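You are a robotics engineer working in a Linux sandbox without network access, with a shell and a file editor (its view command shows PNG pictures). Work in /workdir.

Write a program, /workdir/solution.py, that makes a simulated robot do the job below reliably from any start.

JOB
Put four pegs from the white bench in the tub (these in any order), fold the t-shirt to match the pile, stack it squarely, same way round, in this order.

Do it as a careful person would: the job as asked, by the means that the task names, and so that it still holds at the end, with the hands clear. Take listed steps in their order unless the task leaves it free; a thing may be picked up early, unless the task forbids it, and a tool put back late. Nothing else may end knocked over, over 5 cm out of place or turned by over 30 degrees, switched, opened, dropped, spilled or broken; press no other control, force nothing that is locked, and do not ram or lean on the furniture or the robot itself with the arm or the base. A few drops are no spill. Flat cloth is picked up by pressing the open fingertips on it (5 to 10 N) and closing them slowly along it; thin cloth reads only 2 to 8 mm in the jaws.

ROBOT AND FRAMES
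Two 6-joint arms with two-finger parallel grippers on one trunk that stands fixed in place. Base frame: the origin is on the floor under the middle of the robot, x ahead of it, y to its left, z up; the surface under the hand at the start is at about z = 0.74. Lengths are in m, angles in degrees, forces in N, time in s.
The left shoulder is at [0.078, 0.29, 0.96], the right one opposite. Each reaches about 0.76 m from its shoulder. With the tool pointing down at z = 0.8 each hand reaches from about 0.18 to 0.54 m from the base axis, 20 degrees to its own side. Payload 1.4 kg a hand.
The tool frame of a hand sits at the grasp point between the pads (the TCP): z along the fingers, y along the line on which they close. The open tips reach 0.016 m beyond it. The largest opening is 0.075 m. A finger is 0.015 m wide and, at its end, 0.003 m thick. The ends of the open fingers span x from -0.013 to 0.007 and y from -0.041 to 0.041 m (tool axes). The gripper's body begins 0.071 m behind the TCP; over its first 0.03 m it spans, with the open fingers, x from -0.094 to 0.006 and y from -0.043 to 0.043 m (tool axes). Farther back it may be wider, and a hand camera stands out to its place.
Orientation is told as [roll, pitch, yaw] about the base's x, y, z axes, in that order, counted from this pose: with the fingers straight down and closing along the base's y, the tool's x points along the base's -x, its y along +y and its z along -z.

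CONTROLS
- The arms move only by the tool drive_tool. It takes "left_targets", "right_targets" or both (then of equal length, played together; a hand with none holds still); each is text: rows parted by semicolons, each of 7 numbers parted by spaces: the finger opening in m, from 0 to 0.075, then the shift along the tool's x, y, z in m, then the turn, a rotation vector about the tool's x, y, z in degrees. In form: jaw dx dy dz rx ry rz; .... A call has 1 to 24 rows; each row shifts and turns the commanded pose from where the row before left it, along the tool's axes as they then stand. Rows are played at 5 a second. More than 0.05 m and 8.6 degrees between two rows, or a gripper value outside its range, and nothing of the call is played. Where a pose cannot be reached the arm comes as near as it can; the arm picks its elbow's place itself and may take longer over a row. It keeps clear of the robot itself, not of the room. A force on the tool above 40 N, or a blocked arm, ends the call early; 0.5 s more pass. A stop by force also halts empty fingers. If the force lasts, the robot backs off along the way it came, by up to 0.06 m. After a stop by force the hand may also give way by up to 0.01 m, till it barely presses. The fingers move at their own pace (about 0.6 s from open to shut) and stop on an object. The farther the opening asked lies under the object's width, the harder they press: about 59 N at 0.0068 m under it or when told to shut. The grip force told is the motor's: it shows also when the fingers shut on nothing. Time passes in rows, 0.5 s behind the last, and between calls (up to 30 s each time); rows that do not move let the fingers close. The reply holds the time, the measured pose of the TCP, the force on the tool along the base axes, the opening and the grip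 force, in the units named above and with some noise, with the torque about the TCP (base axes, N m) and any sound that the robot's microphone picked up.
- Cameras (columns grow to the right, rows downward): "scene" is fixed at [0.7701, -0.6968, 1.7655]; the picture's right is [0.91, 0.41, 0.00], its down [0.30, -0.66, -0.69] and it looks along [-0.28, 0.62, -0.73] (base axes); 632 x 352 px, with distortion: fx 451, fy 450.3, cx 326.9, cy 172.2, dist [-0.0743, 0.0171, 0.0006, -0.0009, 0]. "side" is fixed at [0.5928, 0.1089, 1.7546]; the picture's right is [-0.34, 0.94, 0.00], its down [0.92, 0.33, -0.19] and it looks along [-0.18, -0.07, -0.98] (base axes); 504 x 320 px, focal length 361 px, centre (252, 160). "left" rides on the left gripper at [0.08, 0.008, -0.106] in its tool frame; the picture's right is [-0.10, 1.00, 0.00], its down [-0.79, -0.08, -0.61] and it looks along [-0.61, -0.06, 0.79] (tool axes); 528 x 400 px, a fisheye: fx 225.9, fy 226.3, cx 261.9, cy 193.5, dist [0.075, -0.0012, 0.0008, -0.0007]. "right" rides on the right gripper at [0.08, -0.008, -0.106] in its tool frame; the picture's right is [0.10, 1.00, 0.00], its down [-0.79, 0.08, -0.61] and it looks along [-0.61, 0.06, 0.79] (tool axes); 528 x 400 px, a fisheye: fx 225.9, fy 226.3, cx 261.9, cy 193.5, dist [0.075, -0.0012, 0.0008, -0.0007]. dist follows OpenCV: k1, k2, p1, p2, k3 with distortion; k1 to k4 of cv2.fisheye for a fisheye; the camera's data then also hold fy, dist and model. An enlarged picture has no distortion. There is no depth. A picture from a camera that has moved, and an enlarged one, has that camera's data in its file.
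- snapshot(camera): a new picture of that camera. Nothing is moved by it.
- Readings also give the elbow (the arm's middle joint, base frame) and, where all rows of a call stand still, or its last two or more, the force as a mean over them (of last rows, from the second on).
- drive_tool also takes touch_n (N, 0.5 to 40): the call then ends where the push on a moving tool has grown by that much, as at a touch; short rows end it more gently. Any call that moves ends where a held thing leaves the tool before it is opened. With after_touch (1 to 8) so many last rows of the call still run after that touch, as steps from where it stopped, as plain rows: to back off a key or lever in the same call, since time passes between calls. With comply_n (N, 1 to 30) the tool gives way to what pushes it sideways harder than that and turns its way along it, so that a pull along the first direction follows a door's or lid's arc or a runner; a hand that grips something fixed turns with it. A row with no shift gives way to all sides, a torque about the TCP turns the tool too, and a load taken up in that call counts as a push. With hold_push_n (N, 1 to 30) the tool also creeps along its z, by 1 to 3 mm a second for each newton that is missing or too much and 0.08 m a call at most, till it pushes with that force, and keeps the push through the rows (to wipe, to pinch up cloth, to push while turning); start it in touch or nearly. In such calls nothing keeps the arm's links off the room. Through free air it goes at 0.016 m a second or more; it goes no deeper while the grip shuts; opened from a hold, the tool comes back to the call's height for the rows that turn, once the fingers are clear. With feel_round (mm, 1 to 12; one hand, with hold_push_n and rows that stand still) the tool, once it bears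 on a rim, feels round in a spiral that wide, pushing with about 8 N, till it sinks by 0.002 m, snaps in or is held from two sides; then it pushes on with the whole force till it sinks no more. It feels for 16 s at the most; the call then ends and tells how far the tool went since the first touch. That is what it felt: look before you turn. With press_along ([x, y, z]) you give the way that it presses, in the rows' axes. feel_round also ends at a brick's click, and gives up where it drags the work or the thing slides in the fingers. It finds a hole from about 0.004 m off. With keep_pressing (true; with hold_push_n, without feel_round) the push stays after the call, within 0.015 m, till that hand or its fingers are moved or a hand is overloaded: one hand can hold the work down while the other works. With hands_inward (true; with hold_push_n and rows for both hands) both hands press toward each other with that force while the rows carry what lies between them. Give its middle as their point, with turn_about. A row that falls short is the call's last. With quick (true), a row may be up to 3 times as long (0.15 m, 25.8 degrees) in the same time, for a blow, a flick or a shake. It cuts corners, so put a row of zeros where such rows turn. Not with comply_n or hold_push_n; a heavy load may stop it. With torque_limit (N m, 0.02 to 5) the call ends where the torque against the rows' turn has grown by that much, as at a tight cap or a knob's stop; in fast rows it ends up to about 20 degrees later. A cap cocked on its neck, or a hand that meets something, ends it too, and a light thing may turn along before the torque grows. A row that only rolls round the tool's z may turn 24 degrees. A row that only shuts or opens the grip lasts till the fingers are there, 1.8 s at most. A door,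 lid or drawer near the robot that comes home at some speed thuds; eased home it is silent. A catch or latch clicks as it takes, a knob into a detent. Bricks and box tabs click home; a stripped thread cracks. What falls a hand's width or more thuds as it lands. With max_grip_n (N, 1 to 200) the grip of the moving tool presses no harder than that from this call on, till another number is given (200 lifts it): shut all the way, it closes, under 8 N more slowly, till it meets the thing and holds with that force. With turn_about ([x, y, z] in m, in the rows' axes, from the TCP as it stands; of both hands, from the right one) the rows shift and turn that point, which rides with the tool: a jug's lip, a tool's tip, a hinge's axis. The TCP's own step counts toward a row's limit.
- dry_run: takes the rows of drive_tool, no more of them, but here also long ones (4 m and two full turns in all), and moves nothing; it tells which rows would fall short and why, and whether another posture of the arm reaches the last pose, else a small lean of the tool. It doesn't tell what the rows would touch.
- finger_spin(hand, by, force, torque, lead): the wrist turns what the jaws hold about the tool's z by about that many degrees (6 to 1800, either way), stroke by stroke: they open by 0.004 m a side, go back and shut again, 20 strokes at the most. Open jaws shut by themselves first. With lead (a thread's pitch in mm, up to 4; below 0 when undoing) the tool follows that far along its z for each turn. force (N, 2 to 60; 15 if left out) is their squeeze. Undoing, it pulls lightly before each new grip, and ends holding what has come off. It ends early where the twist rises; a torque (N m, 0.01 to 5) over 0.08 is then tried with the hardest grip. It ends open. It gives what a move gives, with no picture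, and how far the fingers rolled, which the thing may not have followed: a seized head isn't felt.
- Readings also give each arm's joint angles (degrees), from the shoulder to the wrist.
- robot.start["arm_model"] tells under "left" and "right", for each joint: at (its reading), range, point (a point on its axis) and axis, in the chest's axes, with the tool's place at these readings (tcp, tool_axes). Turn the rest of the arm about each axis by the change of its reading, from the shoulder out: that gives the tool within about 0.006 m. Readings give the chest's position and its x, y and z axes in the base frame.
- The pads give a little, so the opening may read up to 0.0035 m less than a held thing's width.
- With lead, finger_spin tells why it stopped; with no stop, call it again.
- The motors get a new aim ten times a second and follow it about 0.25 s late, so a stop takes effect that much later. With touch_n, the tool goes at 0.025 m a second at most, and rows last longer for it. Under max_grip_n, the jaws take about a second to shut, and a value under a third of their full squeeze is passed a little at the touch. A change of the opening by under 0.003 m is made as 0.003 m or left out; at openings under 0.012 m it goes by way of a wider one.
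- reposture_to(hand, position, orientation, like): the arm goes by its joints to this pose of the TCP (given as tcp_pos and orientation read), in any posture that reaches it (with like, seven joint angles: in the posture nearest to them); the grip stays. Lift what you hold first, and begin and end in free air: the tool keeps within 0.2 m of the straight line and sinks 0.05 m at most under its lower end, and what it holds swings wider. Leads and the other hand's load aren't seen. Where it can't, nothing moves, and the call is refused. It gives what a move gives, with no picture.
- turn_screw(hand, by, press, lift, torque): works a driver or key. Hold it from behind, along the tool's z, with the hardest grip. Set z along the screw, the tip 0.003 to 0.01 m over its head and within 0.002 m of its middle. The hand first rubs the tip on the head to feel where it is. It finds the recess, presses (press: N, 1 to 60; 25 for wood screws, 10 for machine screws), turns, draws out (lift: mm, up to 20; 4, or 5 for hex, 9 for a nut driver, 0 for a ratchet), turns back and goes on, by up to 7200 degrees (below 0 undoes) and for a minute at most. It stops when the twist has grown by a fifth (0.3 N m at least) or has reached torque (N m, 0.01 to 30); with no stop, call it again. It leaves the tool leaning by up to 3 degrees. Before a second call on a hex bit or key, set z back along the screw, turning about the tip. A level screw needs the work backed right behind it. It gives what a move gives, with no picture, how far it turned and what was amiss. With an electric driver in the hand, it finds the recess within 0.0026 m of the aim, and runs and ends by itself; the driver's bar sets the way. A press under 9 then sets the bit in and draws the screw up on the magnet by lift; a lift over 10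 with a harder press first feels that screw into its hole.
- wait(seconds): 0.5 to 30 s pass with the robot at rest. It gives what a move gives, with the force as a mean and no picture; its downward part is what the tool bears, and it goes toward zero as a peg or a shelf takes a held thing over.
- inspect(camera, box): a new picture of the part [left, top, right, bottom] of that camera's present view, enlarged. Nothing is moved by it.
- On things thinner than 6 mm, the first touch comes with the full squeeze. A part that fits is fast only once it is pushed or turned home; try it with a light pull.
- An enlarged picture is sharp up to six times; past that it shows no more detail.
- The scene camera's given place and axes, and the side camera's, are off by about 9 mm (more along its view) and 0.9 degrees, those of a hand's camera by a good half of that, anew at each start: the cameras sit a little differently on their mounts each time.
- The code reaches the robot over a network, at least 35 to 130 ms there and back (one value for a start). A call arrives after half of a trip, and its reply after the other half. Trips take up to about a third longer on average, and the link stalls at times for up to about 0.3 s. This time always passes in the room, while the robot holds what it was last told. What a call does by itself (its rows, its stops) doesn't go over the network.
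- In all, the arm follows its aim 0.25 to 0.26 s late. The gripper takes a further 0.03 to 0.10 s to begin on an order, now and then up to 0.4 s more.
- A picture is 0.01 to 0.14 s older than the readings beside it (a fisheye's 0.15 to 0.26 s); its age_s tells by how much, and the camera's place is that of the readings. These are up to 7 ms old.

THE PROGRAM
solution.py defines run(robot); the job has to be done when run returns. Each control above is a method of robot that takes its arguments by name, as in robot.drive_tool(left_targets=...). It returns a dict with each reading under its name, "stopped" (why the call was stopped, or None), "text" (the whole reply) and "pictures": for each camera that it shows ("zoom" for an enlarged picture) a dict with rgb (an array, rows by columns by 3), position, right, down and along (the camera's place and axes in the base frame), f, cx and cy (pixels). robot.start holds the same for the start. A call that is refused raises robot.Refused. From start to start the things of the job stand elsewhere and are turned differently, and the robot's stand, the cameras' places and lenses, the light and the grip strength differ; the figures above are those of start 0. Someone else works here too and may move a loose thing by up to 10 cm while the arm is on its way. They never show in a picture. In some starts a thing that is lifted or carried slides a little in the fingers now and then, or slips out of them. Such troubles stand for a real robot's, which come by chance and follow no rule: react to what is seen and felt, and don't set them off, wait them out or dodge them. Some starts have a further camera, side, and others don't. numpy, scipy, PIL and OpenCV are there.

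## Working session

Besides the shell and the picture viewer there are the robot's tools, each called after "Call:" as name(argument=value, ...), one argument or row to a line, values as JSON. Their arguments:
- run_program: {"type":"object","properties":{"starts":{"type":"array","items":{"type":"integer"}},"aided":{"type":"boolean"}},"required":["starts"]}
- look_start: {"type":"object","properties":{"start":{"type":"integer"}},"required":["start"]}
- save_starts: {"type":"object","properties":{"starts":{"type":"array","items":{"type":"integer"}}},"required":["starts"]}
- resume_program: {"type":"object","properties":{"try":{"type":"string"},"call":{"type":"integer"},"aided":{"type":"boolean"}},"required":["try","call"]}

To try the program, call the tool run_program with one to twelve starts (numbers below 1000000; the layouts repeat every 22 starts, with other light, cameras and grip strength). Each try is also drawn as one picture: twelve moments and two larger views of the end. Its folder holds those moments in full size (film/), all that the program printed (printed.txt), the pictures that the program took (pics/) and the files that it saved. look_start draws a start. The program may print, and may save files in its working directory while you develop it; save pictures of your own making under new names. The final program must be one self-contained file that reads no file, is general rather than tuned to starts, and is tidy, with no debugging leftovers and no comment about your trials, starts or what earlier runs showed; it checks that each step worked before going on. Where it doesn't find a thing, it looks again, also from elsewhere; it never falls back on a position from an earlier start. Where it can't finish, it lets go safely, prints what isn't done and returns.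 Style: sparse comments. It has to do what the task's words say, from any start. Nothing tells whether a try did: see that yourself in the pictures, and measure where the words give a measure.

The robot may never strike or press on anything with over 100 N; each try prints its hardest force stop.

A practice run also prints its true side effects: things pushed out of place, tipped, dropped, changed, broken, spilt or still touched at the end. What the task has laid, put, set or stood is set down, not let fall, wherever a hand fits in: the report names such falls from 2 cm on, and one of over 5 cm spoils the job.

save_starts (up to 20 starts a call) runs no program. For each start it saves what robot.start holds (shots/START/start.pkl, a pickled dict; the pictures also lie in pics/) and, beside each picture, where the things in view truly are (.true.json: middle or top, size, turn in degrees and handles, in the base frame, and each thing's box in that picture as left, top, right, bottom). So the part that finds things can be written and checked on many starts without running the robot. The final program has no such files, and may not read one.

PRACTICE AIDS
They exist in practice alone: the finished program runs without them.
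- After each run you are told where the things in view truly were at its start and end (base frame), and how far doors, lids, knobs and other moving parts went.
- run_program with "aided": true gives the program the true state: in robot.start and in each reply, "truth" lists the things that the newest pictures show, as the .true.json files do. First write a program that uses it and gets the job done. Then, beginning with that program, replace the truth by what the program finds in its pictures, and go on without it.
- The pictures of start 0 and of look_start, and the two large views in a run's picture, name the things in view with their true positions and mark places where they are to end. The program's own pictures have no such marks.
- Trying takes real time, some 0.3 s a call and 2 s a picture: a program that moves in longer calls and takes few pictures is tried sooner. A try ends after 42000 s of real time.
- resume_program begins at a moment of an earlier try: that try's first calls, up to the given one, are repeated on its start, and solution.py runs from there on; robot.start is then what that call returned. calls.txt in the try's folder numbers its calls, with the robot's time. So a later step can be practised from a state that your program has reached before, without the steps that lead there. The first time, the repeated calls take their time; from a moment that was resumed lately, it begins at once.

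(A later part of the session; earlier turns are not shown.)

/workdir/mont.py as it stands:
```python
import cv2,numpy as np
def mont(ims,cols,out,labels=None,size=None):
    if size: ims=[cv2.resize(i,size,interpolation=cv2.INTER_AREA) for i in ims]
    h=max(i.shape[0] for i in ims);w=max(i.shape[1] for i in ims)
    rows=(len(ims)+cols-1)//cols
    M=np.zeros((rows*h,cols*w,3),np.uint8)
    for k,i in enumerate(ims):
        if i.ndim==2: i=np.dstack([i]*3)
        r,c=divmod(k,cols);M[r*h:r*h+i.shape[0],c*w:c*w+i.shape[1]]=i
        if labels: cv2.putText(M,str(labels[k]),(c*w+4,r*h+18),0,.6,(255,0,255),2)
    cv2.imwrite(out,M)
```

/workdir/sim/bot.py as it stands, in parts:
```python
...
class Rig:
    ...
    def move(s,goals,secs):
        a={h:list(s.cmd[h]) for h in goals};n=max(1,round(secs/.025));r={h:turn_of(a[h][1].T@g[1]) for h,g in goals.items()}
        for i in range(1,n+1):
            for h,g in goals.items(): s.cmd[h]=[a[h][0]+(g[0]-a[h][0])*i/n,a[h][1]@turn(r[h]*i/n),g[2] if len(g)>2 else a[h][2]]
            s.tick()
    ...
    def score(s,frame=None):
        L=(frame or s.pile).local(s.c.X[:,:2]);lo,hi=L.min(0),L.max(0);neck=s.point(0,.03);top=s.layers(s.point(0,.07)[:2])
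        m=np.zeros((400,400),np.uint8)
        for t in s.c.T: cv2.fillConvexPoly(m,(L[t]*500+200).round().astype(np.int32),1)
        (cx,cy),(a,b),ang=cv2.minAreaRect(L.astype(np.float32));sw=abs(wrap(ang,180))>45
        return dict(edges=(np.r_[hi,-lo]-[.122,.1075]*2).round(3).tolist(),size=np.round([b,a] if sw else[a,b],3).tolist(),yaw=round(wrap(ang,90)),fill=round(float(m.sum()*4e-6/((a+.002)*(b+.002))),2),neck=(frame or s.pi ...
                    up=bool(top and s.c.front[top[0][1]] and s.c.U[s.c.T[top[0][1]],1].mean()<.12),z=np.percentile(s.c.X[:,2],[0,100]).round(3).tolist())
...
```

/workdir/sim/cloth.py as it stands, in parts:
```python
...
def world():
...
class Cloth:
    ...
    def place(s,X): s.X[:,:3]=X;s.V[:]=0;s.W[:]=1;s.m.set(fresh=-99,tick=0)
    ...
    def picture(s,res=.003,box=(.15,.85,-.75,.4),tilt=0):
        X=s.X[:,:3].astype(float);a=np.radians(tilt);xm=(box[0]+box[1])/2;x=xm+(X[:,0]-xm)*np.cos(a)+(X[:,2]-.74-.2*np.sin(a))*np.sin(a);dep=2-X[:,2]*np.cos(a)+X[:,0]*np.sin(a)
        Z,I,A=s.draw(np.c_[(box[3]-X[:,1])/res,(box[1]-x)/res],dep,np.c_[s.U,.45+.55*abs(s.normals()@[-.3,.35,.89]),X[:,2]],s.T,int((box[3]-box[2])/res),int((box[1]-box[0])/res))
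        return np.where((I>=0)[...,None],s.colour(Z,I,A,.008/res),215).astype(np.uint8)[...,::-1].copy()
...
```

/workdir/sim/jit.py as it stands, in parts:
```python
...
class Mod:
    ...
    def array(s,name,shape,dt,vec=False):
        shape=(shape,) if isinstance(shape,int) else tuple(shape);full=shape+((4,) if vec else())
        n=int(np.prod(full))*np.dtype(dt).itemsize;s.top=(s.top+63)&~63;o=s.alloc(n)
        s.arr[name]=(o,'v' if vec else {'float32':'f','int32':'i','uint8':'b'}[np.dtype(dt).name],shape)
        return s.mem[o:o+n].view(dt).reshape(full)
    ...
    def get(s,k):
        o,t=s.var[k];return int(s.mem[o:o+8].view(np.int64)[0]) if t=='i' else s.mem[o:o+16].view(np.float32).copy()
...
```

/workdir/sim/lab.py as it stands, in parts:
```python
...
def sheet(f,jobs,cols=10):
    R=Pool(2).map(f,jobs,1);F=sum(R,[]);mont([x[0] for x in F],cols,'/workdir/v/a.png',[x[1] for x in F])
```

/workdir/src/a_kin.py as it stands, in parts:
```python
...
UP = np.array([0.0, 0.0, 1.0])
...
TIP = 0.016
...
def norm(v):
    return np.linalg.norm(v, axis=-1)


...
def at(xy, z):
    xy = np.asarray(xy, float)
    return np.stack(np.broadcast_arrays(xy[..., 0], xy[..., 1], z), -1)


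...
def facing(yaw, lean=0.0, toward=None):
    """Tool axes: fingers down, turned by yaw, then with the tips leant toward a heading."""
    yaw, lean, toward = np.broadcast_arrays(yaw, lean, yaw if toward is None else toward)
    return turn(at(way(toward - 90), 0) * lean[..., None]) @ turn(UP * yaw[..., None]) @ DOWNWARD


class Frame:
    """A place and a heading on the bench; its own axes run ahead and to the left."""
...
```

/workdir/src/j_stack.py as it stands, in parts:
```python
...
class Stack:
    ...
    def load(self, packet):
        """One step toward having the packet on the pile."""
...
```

View /workdir/v/a.png

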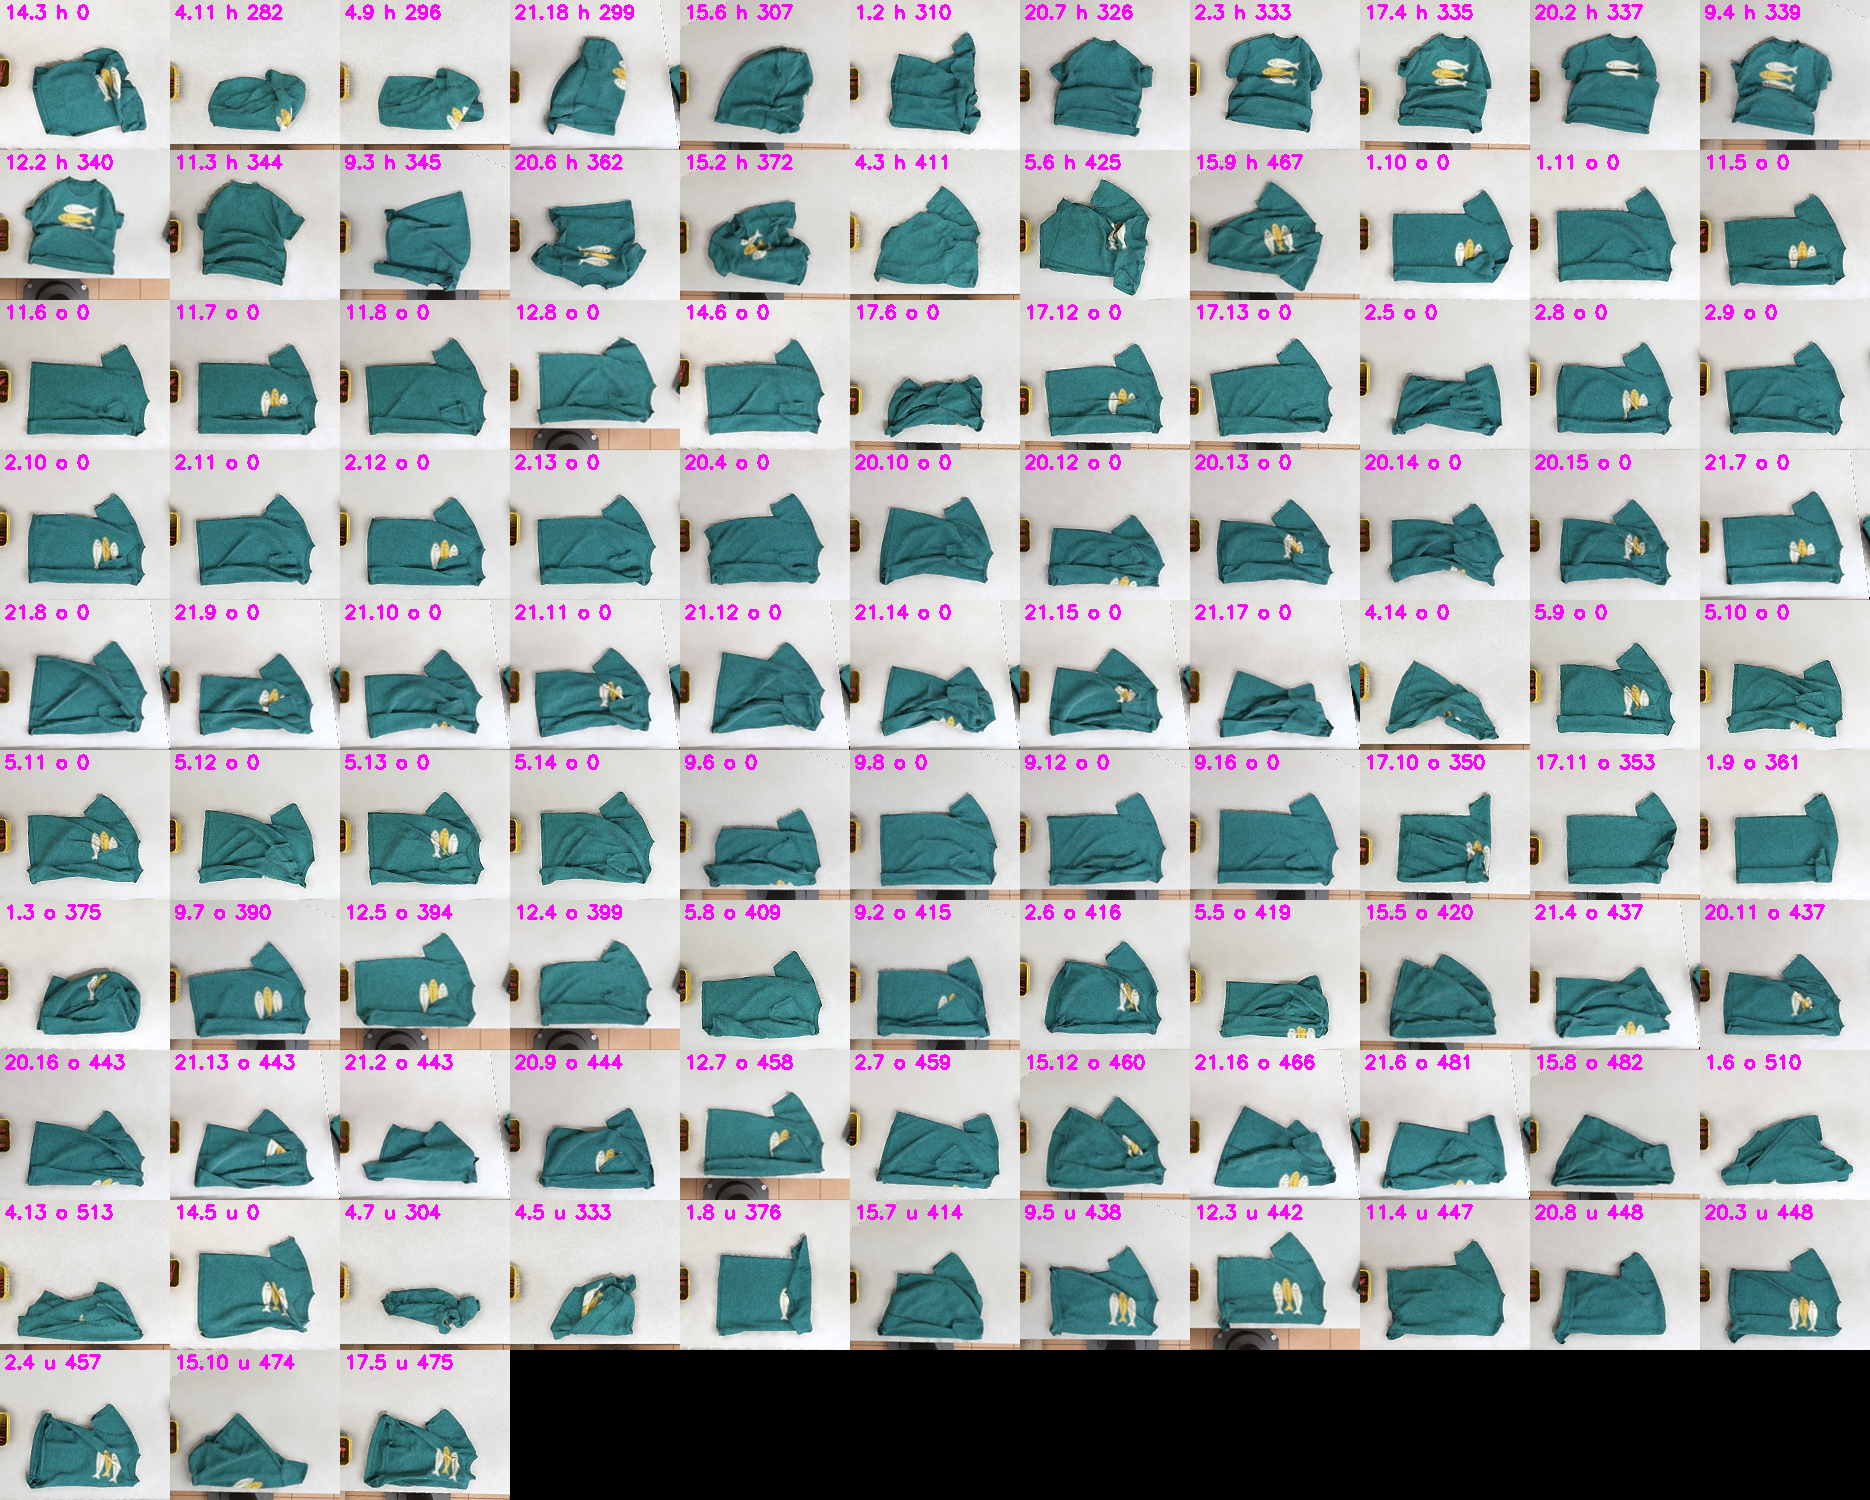

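```bash
cd /workdir; export OPENBLAS_NUM_THREADS=1; cat tmp/v3.py; python3 - < tmp/v3.py; grep -h "truth" runs/017_start12/log.txt | tail -3; grep -E "strip|packet|crease|one side|either" runs/017_start{12,14,11,5,9}/log.txt | cut -c1-200 | tail -60
```

```text
exec(open('show.py').read().split("if __name__")[0])
ims=[];L=[]
for n in (1,2,11,12,14,17):
    S=[s for s in steps('runs/017_start%d'%n) if 'pile' in s]
    i=[s['label'] for s in S].index('draw')
    print(n,[(v.name,v.rgb.shape) for v in S[i]['sights']],S[i]['n'],S[i-1]['n'],S[i-2]['n'])
    a=top(S[i-1],(.26,.58,-.25,.3),.0012,.76,'side');b=top(S[i],(.26,.58,-.02,.3),.0012,.77,'side',False);c=top(S[i],(.26,.58,-.02,.3),.0012,.77,'scene',False)
    ims.append(np.hstack([a,b,c]));L.append('%d'%n)
mont(ims,2,'v/a.png',L)
1 [('side', (320, 504, 3)), ('scene', (352, 632, 3)), ('left', (400, 528, 3)), ('right', (400, 528, 3))] 240 232 225
2 [('side', (320, 504, 3)), ('scene', (352, 632, 3)), ('left', (400, 528, 3)), ('right', (400, 528, 3))] 237 229 222
11 [('side', (320, 504, 3)), ('scene', (352, 632, 3)), ('left', (400, 528, 3)), ('right', (400, 528, 3))] 189 181 174
12 [('side', (320, 504, 3)), ('scene', (352, 632, 3)), ('left', (400, 528, 3)), ('right', (400, 528, 3))] 202 195 189
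14 [('side', (320, 504, 3)), ('scene', (352, 632, 3)), ('left', (400, 528, 3)), ('right', (400, 528, 3))] 187 180 173
17 [('side', (320, 504, 3)), ('scene', (352, 632, 3)), ('left', (400, 528, 3)), ('right', (400, 528, 3))] 245 237 230
runs/017_start14/log.txt:[271 415s 3583] packet [0.401 0.156] 90.0 [0.108 0.106] 0.0088 0.9672
runs/017_start14/log.txt:[277 423s 3601] packet [0.401 0.156] 90.0 [0.108 0.106] 0.0089 0.9679
runs/017_start14/log.txt:[283 432s 3621] packet [0.4   0.156] 90.0 [0.108 0.106] 0.0089 0.9695
runs/017_start14/log.txt:[289 440s 3640] packet [0.401 0.156] 90.0 [0.108 0.106] 0.0082 0.964
runs/017_start14/log.txt:[295 449s 3660] END 25 packet False 
runs/017_start11/log.txt:[147 235s 2882] one side 1.1025 [0.38  0.013] 92.7561 [1.0, 0.9333, 0.9583] [0.0, 0.0059]
runs/017_start11/log.txt:[147 235s 2882] crease [-0.024  0.005] 0.0071
runs/017_start11/log.txt:[156 255s 3261] one side 1.039 [ 0.383 -0.003] 86.3075 [0.8846, 0.3333, 0.9583] [0.0059, 0.0]
runs/017_start11/log.txt:[165 275s 3748] one side 1.1606 [0.392 0.014] 89.9546 [0.7308, 1.0, 1.0] [0.0, 0.0062]
runs/017_start11/log.txt:[165 275s 3748] crease [-0.  0.] 0.0022
runs/017_start11/log.txt:[174 296s 4046] one side 1.3327 [0.393 0.012] 90.7854 [1.0, 0.9333, 0.9167] [0.0062, 0.0]
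runs/017_start11/log.txt:[174 296s 4046] crease [-0.007  0.004] 0.0032
runs/017_start11/log.txt:[174 296s 4046] either [1.3199]
runs/017_start11/log.txt:[181 308s 4181] strip [0.393 0.022] 90.0 [0.229 0.099] 0.0104 0.9734
runs/017_start11/log.txt:[181 308s 4181] either [1.5664, 4.2387]
runs/017_start11/log.txt:[189 328s 4790] packet [0.392 0.167] 93.0 [0.079 0.1  ] 0.0689 0.8304
runs/017_start11/log.txt:[195 339s 4839] packet [0.392 0.167] 93.0 [0.078 0.1  ] 0.0703 0.8322
runs/017_start11/log.txt:[201 350s 4999] packet [ 0.521 -0.028] 66.0 [0.079 0.1  ] 0.0768 0.8334
runs/017_start11/log.txt:[207 360s 5249] packet [ 0.32  -0.083] 90.0 [0.113 0.08 ] 0.0202 0.9721
runs/017_start11/log.txt:[213 369s 5422] packet [ 0.309 -0.086] 53.0 [0.064 0.094] 0.2089 0.9971
runs/017_start11/log.txt:[222 381s 5704] packet [ 0.243 -0.137] 94.0 [0.091 0.052] 0.18 0.9889
runs/017_start11/log.txt:[228 389s 5908] packet [ 0.246 -0.136] 94.0 [0.09  0.055] 0.1799 0.9858
runs/017_start11/log.txt:[234 397s 6094] packet [ 0.244 -0.133] 93.0 [0.092 0.054] 0.1742 0.9848
runs/017_start11/log.txt:[240 405s 6566] packet [ 0.246 -0.136] 94.0 [0.091 0.055] 0.1793 0.9845
runs/017_start11/log.txt:[246 413s 6932] packet [ 0.246 -0.136] 94.0 [0.091 0.055] 0.1784 0.9837
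runs/017_start11/log.txt:[252 421s 7317] END 20 packet False 
runs/017_start5/log.txt:[173 261s 2857] one side 0.4509 [ 0.309 -0.003] 86.8027 [0.0, 0.8, 1.0] [0.0047, 0.0]
runs/017_start5/log.txt:[206 314s 3901] one side 0.7814 [0.384 0.039] 90.2253 [0.7308, 0.6667, 0.0] [0.0081, 0.0]
runs/017_start5/log.txt:[215 330s 4117] one side 0.9552 [0.398 0.013] 88.8437 [1.0, 0.9333, 0.5] [0.0, 0.0071]
runs/017_start5/log.txt:[224 345s 4382] one side 0.8354 [0.346 0.019] 76.6525 [0.5385, 0.8, 0.9583] [0.0071, 0.0]
runs/017_start5/log.txt:[233 360s 4865] one side 0.8306 [0.392 0.02 ] 92.6694 [1.0, 0.9333, 1.0] [0.0, 0.006]
runs/017_start5/log.txt:[233 360s 4865] crease [-0.032 -0.007] 0.0155
runs/017_start5/log.txt:[242 376s 5133] one side 0.9349 [0.369 0.015] 80.1403 [0.5385, 0.9333, 1.0] [0.006, 0.0]
runs/017_start5/log.txt:[242 376s 5133] crease [-0.001 -0.07 ] 0.0134
runs/017_start5/log.txt:[251 391s 5444] one side 1.1634 [0.395 0.019] 90.2404 [1.0, 1.0, 1.0] [0.0, 0.0079]
runs/017_start5/log.txt:[251 391s 5444] crease [-0.006  0.003] 0.005
runs/017_start5/log.txt:[260 406s 5743] one side 1.034 [0.395 0.018] 90.7864 [1.0, 0.9667, 1.0] [0.0079, 0.0]
runs/017_start5/log.txt:[260 406s 5743] crease [-0.018 -0.005] 0.0179
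runs/017_start5/log.txt:[260 406s 5743] either [1.4402]
runs/017_start5/log.txt:[267 418s 5913] strip [0.404 0.019] 86.0 [0.217 0.098] 0.0242 0.9728
runs/017_start5/log.txt:[267 418s 5914] either [3.6376, 5.2332]
runs/017_start9/log.txt:[122 169s 1136] one side 0.7813 [0.37  0.024] 92.7269 [0.5769, 0.9, 1.0] [0.0, 0.0015]
runs/017_start9/log.txt:[165 242s 2905] one side 0.5944 [0.33  0.024] 83.1806 [0.5385, 0.2, 0.6667] [0.0097, 0.0]
runs/017_start9/log.txt:[175 258s 3275] one side 1.1363 [0.372 0.039] 97.7801 [1.0, 0.8333, 1.0] [0.0, 0.0091]
runs/017_start9/log.txt:[175 258s 3275] crease [-0.042  0.004] 0.0041
runs/017_start9/log.txt:[184 274s 3666] one side 1.3629 [0.388 0.005] 89.0391 [1.0, 1.0, 1.0] [0.0091, 0.0]
runs/017_start9/log.txt:[184 274s 3666] crease [ 0.002 -0.001] 0.0034
runs/017_start9/log.txt:[184 274s 3666] either [1.2223]
runs/017_start9/log.txt:[191 286s 3830] strip [0.39  0.016] 90.0 [0.227 0.105] 0.0121 0.9768
runs/017_start9/log.txt:[191 286s 3830] either [8.813, 3.962]
runs/017_start9/log.txt:[221 343s 4950] one side 1.2169 [0.394 0.013] 92.5505 [0.8846, 1.0, 1.0] [0.0108, 0.0]
runs/017_start9/log.txt:[221 343s 4950] crease [-0.003 -0.002] 0.0045
runs/017_start9/log.txt:[221 343s 4950] either [1.0587]
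runs/017_start9/log.txt:[228 355s 5138] strip [0.391 0.02 ] 92.0 [0.226 0.1  ] 0.0159 0.9724
runs/017_start9/log.txt:[228 355s 5138] either [6.5427, 4.1386]
runs/017_start9/log.txt:[257 401s 5903] one side 1.177 [ 0.39 -0.  ] 87.9705 [1.0, 0.6667, 0.9583] [0.0106, 0.0]
runs/017_start9/log.txt:[257 401s 5903] crease [ 0.006 -0.007] 0.0051
runs/017_start9/log.txt:[257 401s 5903] either [1.1736]
runs/017_start9/log.txt:[264 413s 6069] strip [0.391 0.021] 88.0 [0.229 0.101] 0.0153 0.9752
runs/017_start9/log.txt:[264 413s 6069] either [9.7435, 8.708]
```

View /workdir/v/a.png

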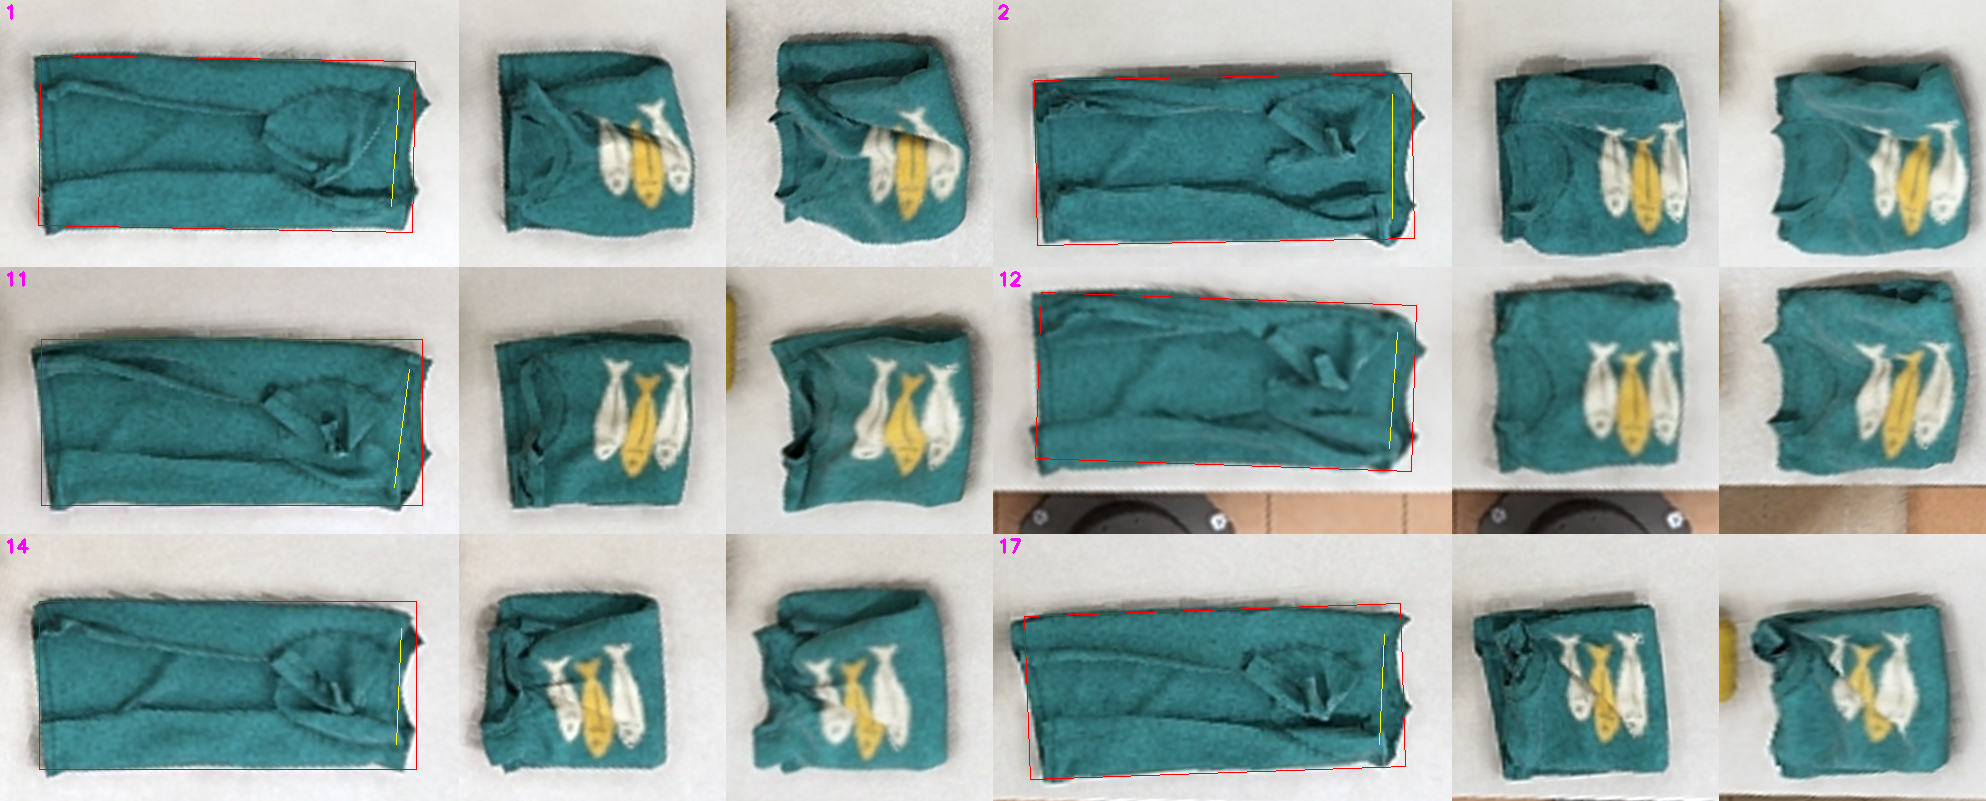

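```bash
cd /workdir/sim; export OPENBLAS_NUM_THREADS=1; sed -n 1,110p bot.py | cut -c1-260
```

```text
# stand-in robot: kinematic arms, local cloth, simple cameras
import sys,pickle,json,glob,os
sys.path[:0]=['/workdir','/workdir/sim']
for _f in('a_kin','b_cam'): exec(compile(open(f'/workdir/src/{_f}.py').read(),f'/workdir/src/{_f}.py','exec'))
from cloth import Cloth,fish
from mont import mont
PILETEX=np.zeros((250,220,3),np.uint8);PILETEX[:]=(48,120,118);fish(PILETEX,110,165,1.);cv2.ellipse(PILETEX,(110,0),(62,55),0,0,180,(30,85,85),3)
class Rig:
    """cloth + two floating grippers"""
    def __init__(s,near=.27,pile=((.48,-.58),0),seed=0,left=.55,byaw=0,fr=.5,**kw):
        s.fr=fr;s.c=Cloth(**kw);s.rng=np.random.default_rng(seed);s.near=near;s.pile=Frame(*pile);s.t=0;s.awake=1.;s.film=[];s.every=None;s.depth=None;s.tub=None;s.pegs=[];s.got={}
        s.bench=Frame(Frame((0,0),byaw).world([near+.42,left-.72]),byaw);s.setboxes()
        s.cmd={h:[np.array([.3,SIGN[h]*.3,1.3]),DOWNWARD.copy(),OPEN] for h in HANDS};s.p={h:list(v) for h,v in s.cmd.items()};s.f={h:s.cmd[h][0].copy() for h in HANDS}
        s.pin={h:[] for h in HANDS};s.closing={h:False for h in HANDS};s.ten=np.zeros(3);s.geo=9;s.press={h:0 for h in HANDS}
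    def setboxes(s): s.c.boxes([(at(s.bench.origin,.64),s.bench.yaw,[.42,.72,.1],s.fr),(at(s.pile.origin,.72),s.pile.yaw,[.122,.1075,.061],.6),([0,0,.87],0,[.125,.38,.03],.3)]+([(at(s.tub.origin,.72),s.tub.yaw,[.065,.055,.07],.3)] if s.tub else []))
    def layers(s,xy):
        X=s.c.X[:,:3].astype(float);T=s.c.T;a=X[T[:,0],:2];u=X[T[:,1],:2]-a;v=X[T[:,2],:2]-a;d=xy-a;den=u[:,0]*v[:,1]-u[:,1]*v[:,0]+1e-15
        p=(d[:,0]*v[:,1]-d[:,1]*v[:,0])/den;q=(u[:,0]*d[:,1]-u[:,1]*d[:,0])/den;B=np.c_[1-p-q,p,q]
        return sorted([(B[t]@X[T[t],2],t,B[t],(u[t],v[t],den[t])) for t in np.where(B.min(1)>=0)[0]],key=lambda l:-l[0])
    def floor(s,xy): return .781 if (abs(s.pile.local(xy))<[.1,.088]).all() else .74
    def grab(s,h):
        pos,ax,jaw=s.p[h];F=s.hf(h);z=(pos+ax[:,2]*TIP)[2]
        for f in s.pegs+[s.tub]:
            if f and((z<.756 and(abs(f.local(F.origin))<[.035,.015]).all()) if f is not s.tub else(z<.785 and abs((abs(f.local(F.origin))-[.065,.055]).max())<.018)):
                s.got[h]=(f,F.local(f.origin),f.yaw-F.yaw,.0027 if f is s.tub else .014);return
        tips=[pos+ax[:,2]*TIP+ax[:,1]*k*jaw/2 for k in(-1,0,1)]
        L=[[l for l in s.layers(t[:2]) if l[0]>t[2]-.012] for t in tips];n=[len(l) for l in L]
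        if max(n)==0: return
        if min(n[0],n[2])==0 and max(n[0],n[2])>0: k=0 if n[0] else 2;take=s.depth or 8
        else: k=1 if n[1] else 0;take=s.depth or s.rng.choice([2,2,3,4])
        for i,(z,t,b,(u,v,den)) in enumerate(L[k][:take]):
            d=ax[:2,0]*.006;p=(d[0]*v[1]-d[1]*v[0])/den;q=(u[0]*d[1]-u[1]*d[0])/den;db=np.array([-p-q,p,q])
            for e in((-1,1) if abs(db).max()<.45 else(0,)):
                w=b+e*db;x=w@s.c.X[s.c.T[t],:3];o=ax.T@(x-pos)-[0,(k-1)*jaw/2,0]
                s.pin[h].append(dict(v=s.c.T[t],w=w,o=o,k=k-1,i=i,end=np.array([e*.006,0,TIP-.002])+[0,(k-1)*-.003*i,-.003*(min(take,n[k])-1-i)*(k==1)]))
        if all(s.pin.values()):
            s.geo=min(max(norm(a['w']@s.c.U[a['v']]-b['w']@s.c.U[b['v']]),a['w']@s.c.geo[np.ix_(a['v'],b['v'])]@b['w']-.005) for a in s.pin['left'] for b in s.pin['right'])
    def hf(s,h): p,a,_=s.p[h];return Frame(p+a[:,2]*TIP,heading(a[:,1]))
    def rigid(s):
        for h,(f,xy,yaw,w) in list(s.got.items()):
            R=[(g,f.local(g.origin),g.yaw-f.yaw) for g in s.pegs if f is s.tub and norm(g.origin-f.origin)<.055];F=s.hf(h);f.__init__(F.world(xy),F.yaw+yaw)
            for g,o,y in R: g.__init__(f.world(o),f.yaw+y)
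            if s.cmd[h][2]>w+.004 and s.cmd[h][2]>s.p[h][2]: del s.got[h];s.setboxes()
        was=Frame(s.pile.origin,s.pile.yaw);lt=s.__dict__.setdefault('lt',{});C=[]
        for h in HANDS:
          for e in(-1,1):
            p,a,j=s.p[h];t=p+a[:,2]*TIP+a[:,1]*e*j/2;d=t[:2]-lt.get((h,e),t)[:2];lt[h,e]=t;L=s.pile.local(t);g=np.array([.125,.112])-abs(L)
            if s.pin[h] or t[2]>.795: continue
            for f in s.pegs:
                if h not in s.got and j<.008 and t[2]<.755 and(abs(f.local(t))<[.039,.01]).all(): f.origin=f.origin+d/2
            if g.min()>.02 and s.press[h]>2: s.pile.origin=s.pile.origin+d/2
            elif t[2]<.775 and -.005<g.min()<.02: C.append((t[:2],was.local(t[:2]-d)))
        for t,l in C*6:
            L=s.pile.local(t);g=np.array([.125,.112])-abs(L);k=g.argmin()
            if g[k]<=0: continue
            n=-np.eye(2)[k]*np.sign(L[k]);u=np.eye(2)[1-k];r=np.array([-L[1],L[0]])/.14;f=n*g[k]+u*np.clip((L-l)@u,-.8*g[k],.8*g[k]);f=f/(1+(unit(f)@r)**2)
            s.pile=Frame(s.pile.world(f),s.pile.yaw+np.degrees(f@r/.14))
        if norm(was.origin-s.pile.origin)>0:
            s.setboxes()
            if(abs(was.local(s.c.X[:,:2]))<.14).all(1).mean()>.8: s.c.X[:,:2]=s.pile.world(was.local(s.c.X[:,:2]))
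    def held(s,h): return np.mean([p['w']@s.c.U[p['v']] for p in s.pin[h][:2]],0) if s.pin[h] else None
    def tick(s):
        c=s.c;s.t+=.025;pos={}
        for h in HANDS:
            s.f[h]=s.f[h]+(s.cmd[h][0]-s.f[h])*.2;pos[h]=s.f[h].copy();ax=s.p[h][1]=s.p[h][1]@turn(turn_of(s.p[h][1].T@s.cmd[h][1])*.2)
            low=pos[h]+ax[:,2]*TIP;pen=s.floor(low)+.002-(low[2]-abs(ax[2,1])*s.p[h][2]/2-abs(ax[2,0])*.008);s.press[h]=max(pen,0)*500;pos[h][2]+=max(pen,0)
        d=pos['left']-pos['right'];T=max(norm(d)-s.geo,0)/(2/500+1/600) if all(s.pin.values()) else 0;s.ten=unit(d)*T
        for h in HANDS:
            s.p[h][0]=pos[h]-SIGN[h]*s.ten/500;j=s.p[h][2];g=s.cmd[h][2]
            if g<j-.002 and not s.closing[h] and not s.pin[h]: s.closing[h]=True;s.grab(h)
            if g>=j-1e-4: s.closing[h]=False
            if g>j+.002 and j>.012 and s.pin[h]: s.pin[h]=[];s.awake=1.5
            s.p[h][2]=j+np.clip(g-j,-.0015 if s.pin[h] else -.003,.003)
        n=0;s.rigid()
        for h in HANDS:
            p,ax,j=s.p[h]
            for q in s.pin[h]:
                q['o']+=np.clip(q['end']-q['o'],-.0006,.0006);c.PV[n]=q['v'];c.PB[n,:3]=q['w'];c.PC[n]=q['w']@c.X[q['v']];c.PG[n,:3]=p+ax@(q['o']+[0,q['k']*j/2,0]);n+=1
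        k=0
        for h in HANDS:
            p,ax,j=s.p[h]
            for a,b,r0,r1 in([[-.012,j/2,-.025],[-.04,j/2,-.07],.008,.03],[[-.012,-j/2,-.025],[-.04,-j/2,-.07],.008,.03],[[-.044,0,-.1],[-.044,0,-.17],.045,.04],[[.087,0,-.116],[0,0,-.118],.018,.01]):
                if norm(c.X[:,:3]-p-ax@a).min()<.09: c.CAP[k,:,:3]=[p+ax@a,ax@(np.array(b)-a),[r0,r1-r0,0]];k+=1
        if n: s.awake=1.5
        if s.awake>0: s.awake-=.025;c.m.set(npin=n,ncap=k);c.run(25)
        if s.every and int(s.t/s.every)!=int((s.t-.025)/s.every) and s.awake>0: s.snap()
    def snap(s,label=None,tilt=0,res=.004):
        box=(.13,.87,-.78,.42);im=s.c.picture(res,box,tilt);P=lambda p:(int((box[3]-p[1])/res),int((box[1]-p[0])/res))
        if not tilt:
            for f,hx,hy in[(s.pile,.122,.1075),(s.bench,.42,.72)]+([(s.tub,.065,.055)] if s.tub else []):
                cv2.polylines(im,[np.array([P(f.world([a*hx,b*hy])) for a,b in((1,1),(1,-1),(-1,-1),(-1,1))])],True,(60,60,200))
            for h in HANDS:
                if s.p[h][0][2]<1.0 or s.pin[h]: cv2.circle(im,P(s.p[h][0]),3,(255,0,0) if h=='left' else(0,0,255),-1)
        s.film.append((im,label or '%.0f'%s.t))
    def show(s,out='/workdir/v/a.png',cols=6): mont([f[0] for f in s.film],cols,out,[f[1] for f in s.film])
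    def move(s,goals,secs):
        a={h:list(s.cmd[h]) for h in goals};n=max(1,round(secs/.025));r={h:turn_of(a[h][1].T@g[1]) for h,g in goals.items()}
        for i in range(1,n+1):
            for h,g in goals.items(): s.cmd[h]=[a[h][0]+(g[0]-a[h][0])*i/n,a[h][1]@turn(r[h]*i/n),g[2] if len(g)>2 else a[h][2]]
            s.tick()
    def point(s,u,d):
        c=s.c;D=norm(c.U-[u,d]);k=np.argsort(D)[:6];A=np.c_[c.U[k]-[u,d],np.ones(6)];return np.linalg.lstsq(A,c.X[k,:3].astype(float),rcond=None)[0][2]
    def score(s,frame=None):
        L=(frame or s.pile).local(s.c.X[:,:2]);lo,hi=L.min(0),L.max(0);neck=s.point(0,.03);top=s.layers(s.point(0,.07)[:2])
        m=np.zeros((400,400),np.uint8)
        for t in s.c.T: cv2.fillConvexPoly(m,(L[t]*500+200).round().astype(np.int32),1)
        (cx,cy),(a,b),ang=cv2.minAreaRect(L.astype(np.float32));sw=abs(wrap(ang,180))>45
        return dict(edges=(np.r_[hi,-lo]-[.122,.1075]*2).round(3).tolist(),size=np.round([b,a] if sw else[a,b],3).tolist(),yaw=round(wrap(ang,90)),fill=round(float(m.sum()*4e-6/((a+.002)*(b+.002))),2),neck=(frame or s.pile).local(neck).round(3).tolist(),
                    up=bool(top and s.c.front[top[0][1]] and s.c.U[s.c.T[top[0][1]],1].mean()<.12),z=np.percentile(s.c.X[:,2],[0,100]).round(3).tolist())
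class Bot(Rig):
```

```bash
cd /workdir/sim; export OPENBLAS_NUM_THREADS=1; grep -n "def __init__" cloth.py | cut -c1-300
cat > tf.py <<'E'
# fold tow lab
from lab import *
HALF=np.array([.118,.105])
def one(a):
    k,V=a;P=V.get('pile',(.47,-.55,0));r=Rig(near=.2,pile=(P[:2],P[2]),**V.get('kw',{}));X=np.load('/workdir/tmp/%s.npy'%V.get('pk','pk_1_')).astype(float)
    X[:,0]+=.44-(X[:,0].max()+X[:,0].min())/2;r.c.place(X);r.move({},.5);X=r.c.X[:,:3].astype(float);lo,hi=X.min(0),X.max(0)
    pk=Frame((lo+hi)/2,90);half=((hi-lo)/2)[1::-1];g=pk.world([V.get('ins',.03)-half[0],0]);F=[];h='right'
    def snap(l=''):
        c=r.c.X[:,:2].mean(0);box=(c[0]-.17,c[0]+.17,c[1]-.17,c[1]+.17);res=.0017;im=cv2.resize(r.c.picture(res,box),(200,200));px=lambda p:np.int32(([box[1],box[3]]-p)[:,::-1]/res)
        cv2.polylines(im,[px(r.pile.world(np.array([[1,1],[1,-1],[-1,-1],[-1,1]])*[.122,.1075]))],True,(0,0,255));F.append((im,l))
    r.snap=snap;jaw=V.get('jaw',.048)
    G=lambda p,z,j,yaw=0:{h:(at(p,z)+TIP*UP,facing(yaw),j)}
    r.move(G(g-[0,jaw/2],.85,jaw),.3);r.move({},.5);r.move(G(g-[0,jaw/2],.735,jaw),.3);r.move({},.5);r.move(G(g,.74,0),.8);snap(str(k));r.move(G(g-[0,.05],.76,0),.3);last=g-[0,.05]
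    for x,y,z,yaw in V['path']:
        p=r.pile.world([x,y]);r.move(G(p,.781+z,0,P[2]+yaw-90),max(norm(p-last)/V.get('speed',.2),.3));last=p;snap()
    r.move({},.3);r.move(G(p,.781+z,.028,P[2]+yaw-90),.5);r.move(G(p,.9,.028,P[2]+yaw-90),.5);r.move({},.8);F.pop();snap()
    print(k,'   ',r.score(),flush=True);r.c.X[:,2]=1.6-r.c.X[:,2];snap('below');return F
if __name__=='__main__': sheet(one,list(enumerate(eval(sys.argv[1]))),9)
E
time python3 tf.py "[dict(path=p) for p in ([(0,.13,.03,90),(0,0,.03,90),(0,-.1,.02,85),(-.04,-.1,.02,55),(-.08,-.07,.02,25),(-.1,-.03,.02,0),(-.1,.01,.02,-10)],[(.06,.13,.03,75),(.03,0,.03,75),(0,-.06,.02,65),(-.04,-.08,.02,40),(-.08,-.06,.02,20),(-.1,-.03,.02,0),(-.1,.01,.02,-10)],[(.18,.13,.03,90),(.14,0,.04,60),(.08,-.04,.03,40),(0,-.05,.02,20),(-.05,-.04,.02,10),(-.08,-.02,.02,0),(-.1,.0,.02,-5)],[(0,.13,.03,90),(0,0,.03,90),(0,-.06,.04,85),(-.03,-.06,.06,45),(-.05,-.03,.06,15),(-.08,0,.04,-10),(-.1,.01,.02,-10)])]"
```

```text
156:    def __init__(s,c=.015,mu=.7,soft=.01,sp=.025,drag=1.5,damp=5.,alpha=.2):
0     {'edges': [-0.051, 0.045, 0.029, -0.011], 'size': [0.238, 0.231], 'yaw': -25, 'fill': 0.72, 'neck': [-0.012, 0.075], 'up': True, 'z': [0.741, 0.826]}
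1     {'edges': [-0.028, 0.068, 0.025, -0.018], 'size': [0.259, 0.239], 'yaw': -29, 'fill': 0.72, 'neck': [0.015, 0.083], 'up': True, 'z': [0.741, 0.82]}
3     {'edges': [-0.033, 0.079, 0.021, -0.051], 'size': [0.231, 0.232], 'yaw': -8, 'fill': 0.74, 'neck': [-0.011, 0.117], 'up': True, 'z': [0.741, 0.826]}
2     {'edges': [0.027, -0.021, 0.001, 0.065], 'size': [0.264, 0.264], 'yaw': -6, 'fill': 0.73, 'neck': [0.057, -0.058], 'up': True, 'z': [0.741, 0.82]}
real	0m18.540s
user	0m35.107s
sys	0m0.247s
```

View /workdir/v/a.png

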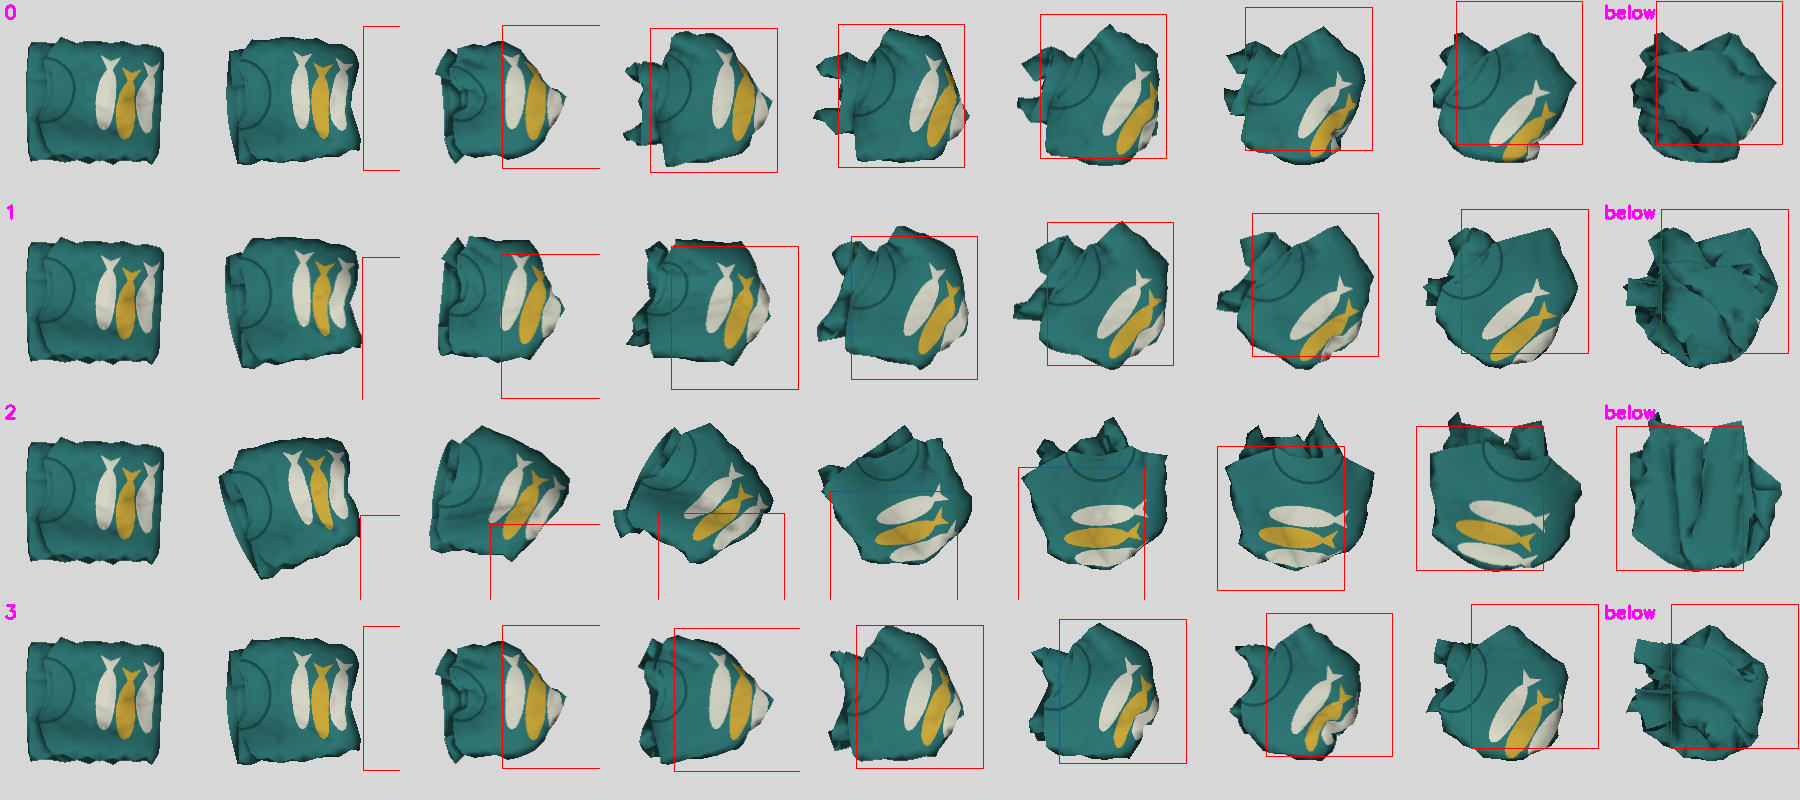

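```bash
cd /workdir/sim; export OPENBLAS_NUM_THREADS=1
time python3 ts.py "[dict(),dict(up=(.01,.02,.01)),dict(speed=.5),dict(kw=dict(c=.011)),dict(pile=(.55,-.5,25)),dict(pile=(.4,-.45,-25))]"
```

```text
0 {} 
    {'edges': [-0.008, 0.035, -0.019, -0.002], 'size': [0.218, 0.243], 'yaw': 3, 'fill': 0.85, 'neck': [0.074, -0.004], 'up': True, 'z': [0.741, 0.834]}
1 {'up': (0.01, 0.02, 0.01)} 
    {'edges': [-0.025, 0.007, -0.027, 0.005], 'size': [0.196, 0.219], 'yaw': 7, 'fill': 0.87, 'neck': [0.066, -0.028], 'up': True, 'z': [0.758, 0.832]}
2 {'speed': 0.5} 
    {'edges': [-0.004, 0.034, -0.012, 0.01], 'size': [0.228, 0.255], 'yaw': 8, 'fill': 0.75, 'neck': [0.071, -0.021], 'up': True, 'z': [0.741, 0.826]}
3 {'kw': {'c': 0.011}} 
    {'edges': [-0.026, 0.033, -0.02, 0.008], 'size': [0.199, 0.251], 'yaw': 6, 'fill': 0.77, 'neck': [0.071, -0.015], 'up': True, 'z': [0.756, 0.84]}
4 {'pile': (0.55, -0.5, 25)} 
    {'edges': [-0.018, 0.045, -0.02, -0.002], 'size': [0.199, 0.262], 'yaw': -3, 'fill': 0.82, 'neck': [0.075, 0.0], 'up': True, 'z': [0.741, 0.83]}
5 {'pile': (0.4, -0.45, -25)} 
    {'edges': [-0.022, 0.027, -0.015, 0.011], 'size': [0.203, 0.252], 'yaw': -2, 'fill': 0.8, 'neck': [0.067, -0.018], 'up': True, 'z': [0.741, 0.829]}
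real	0m29.702s
user	0m52.468s
sys	0m0.287s
```

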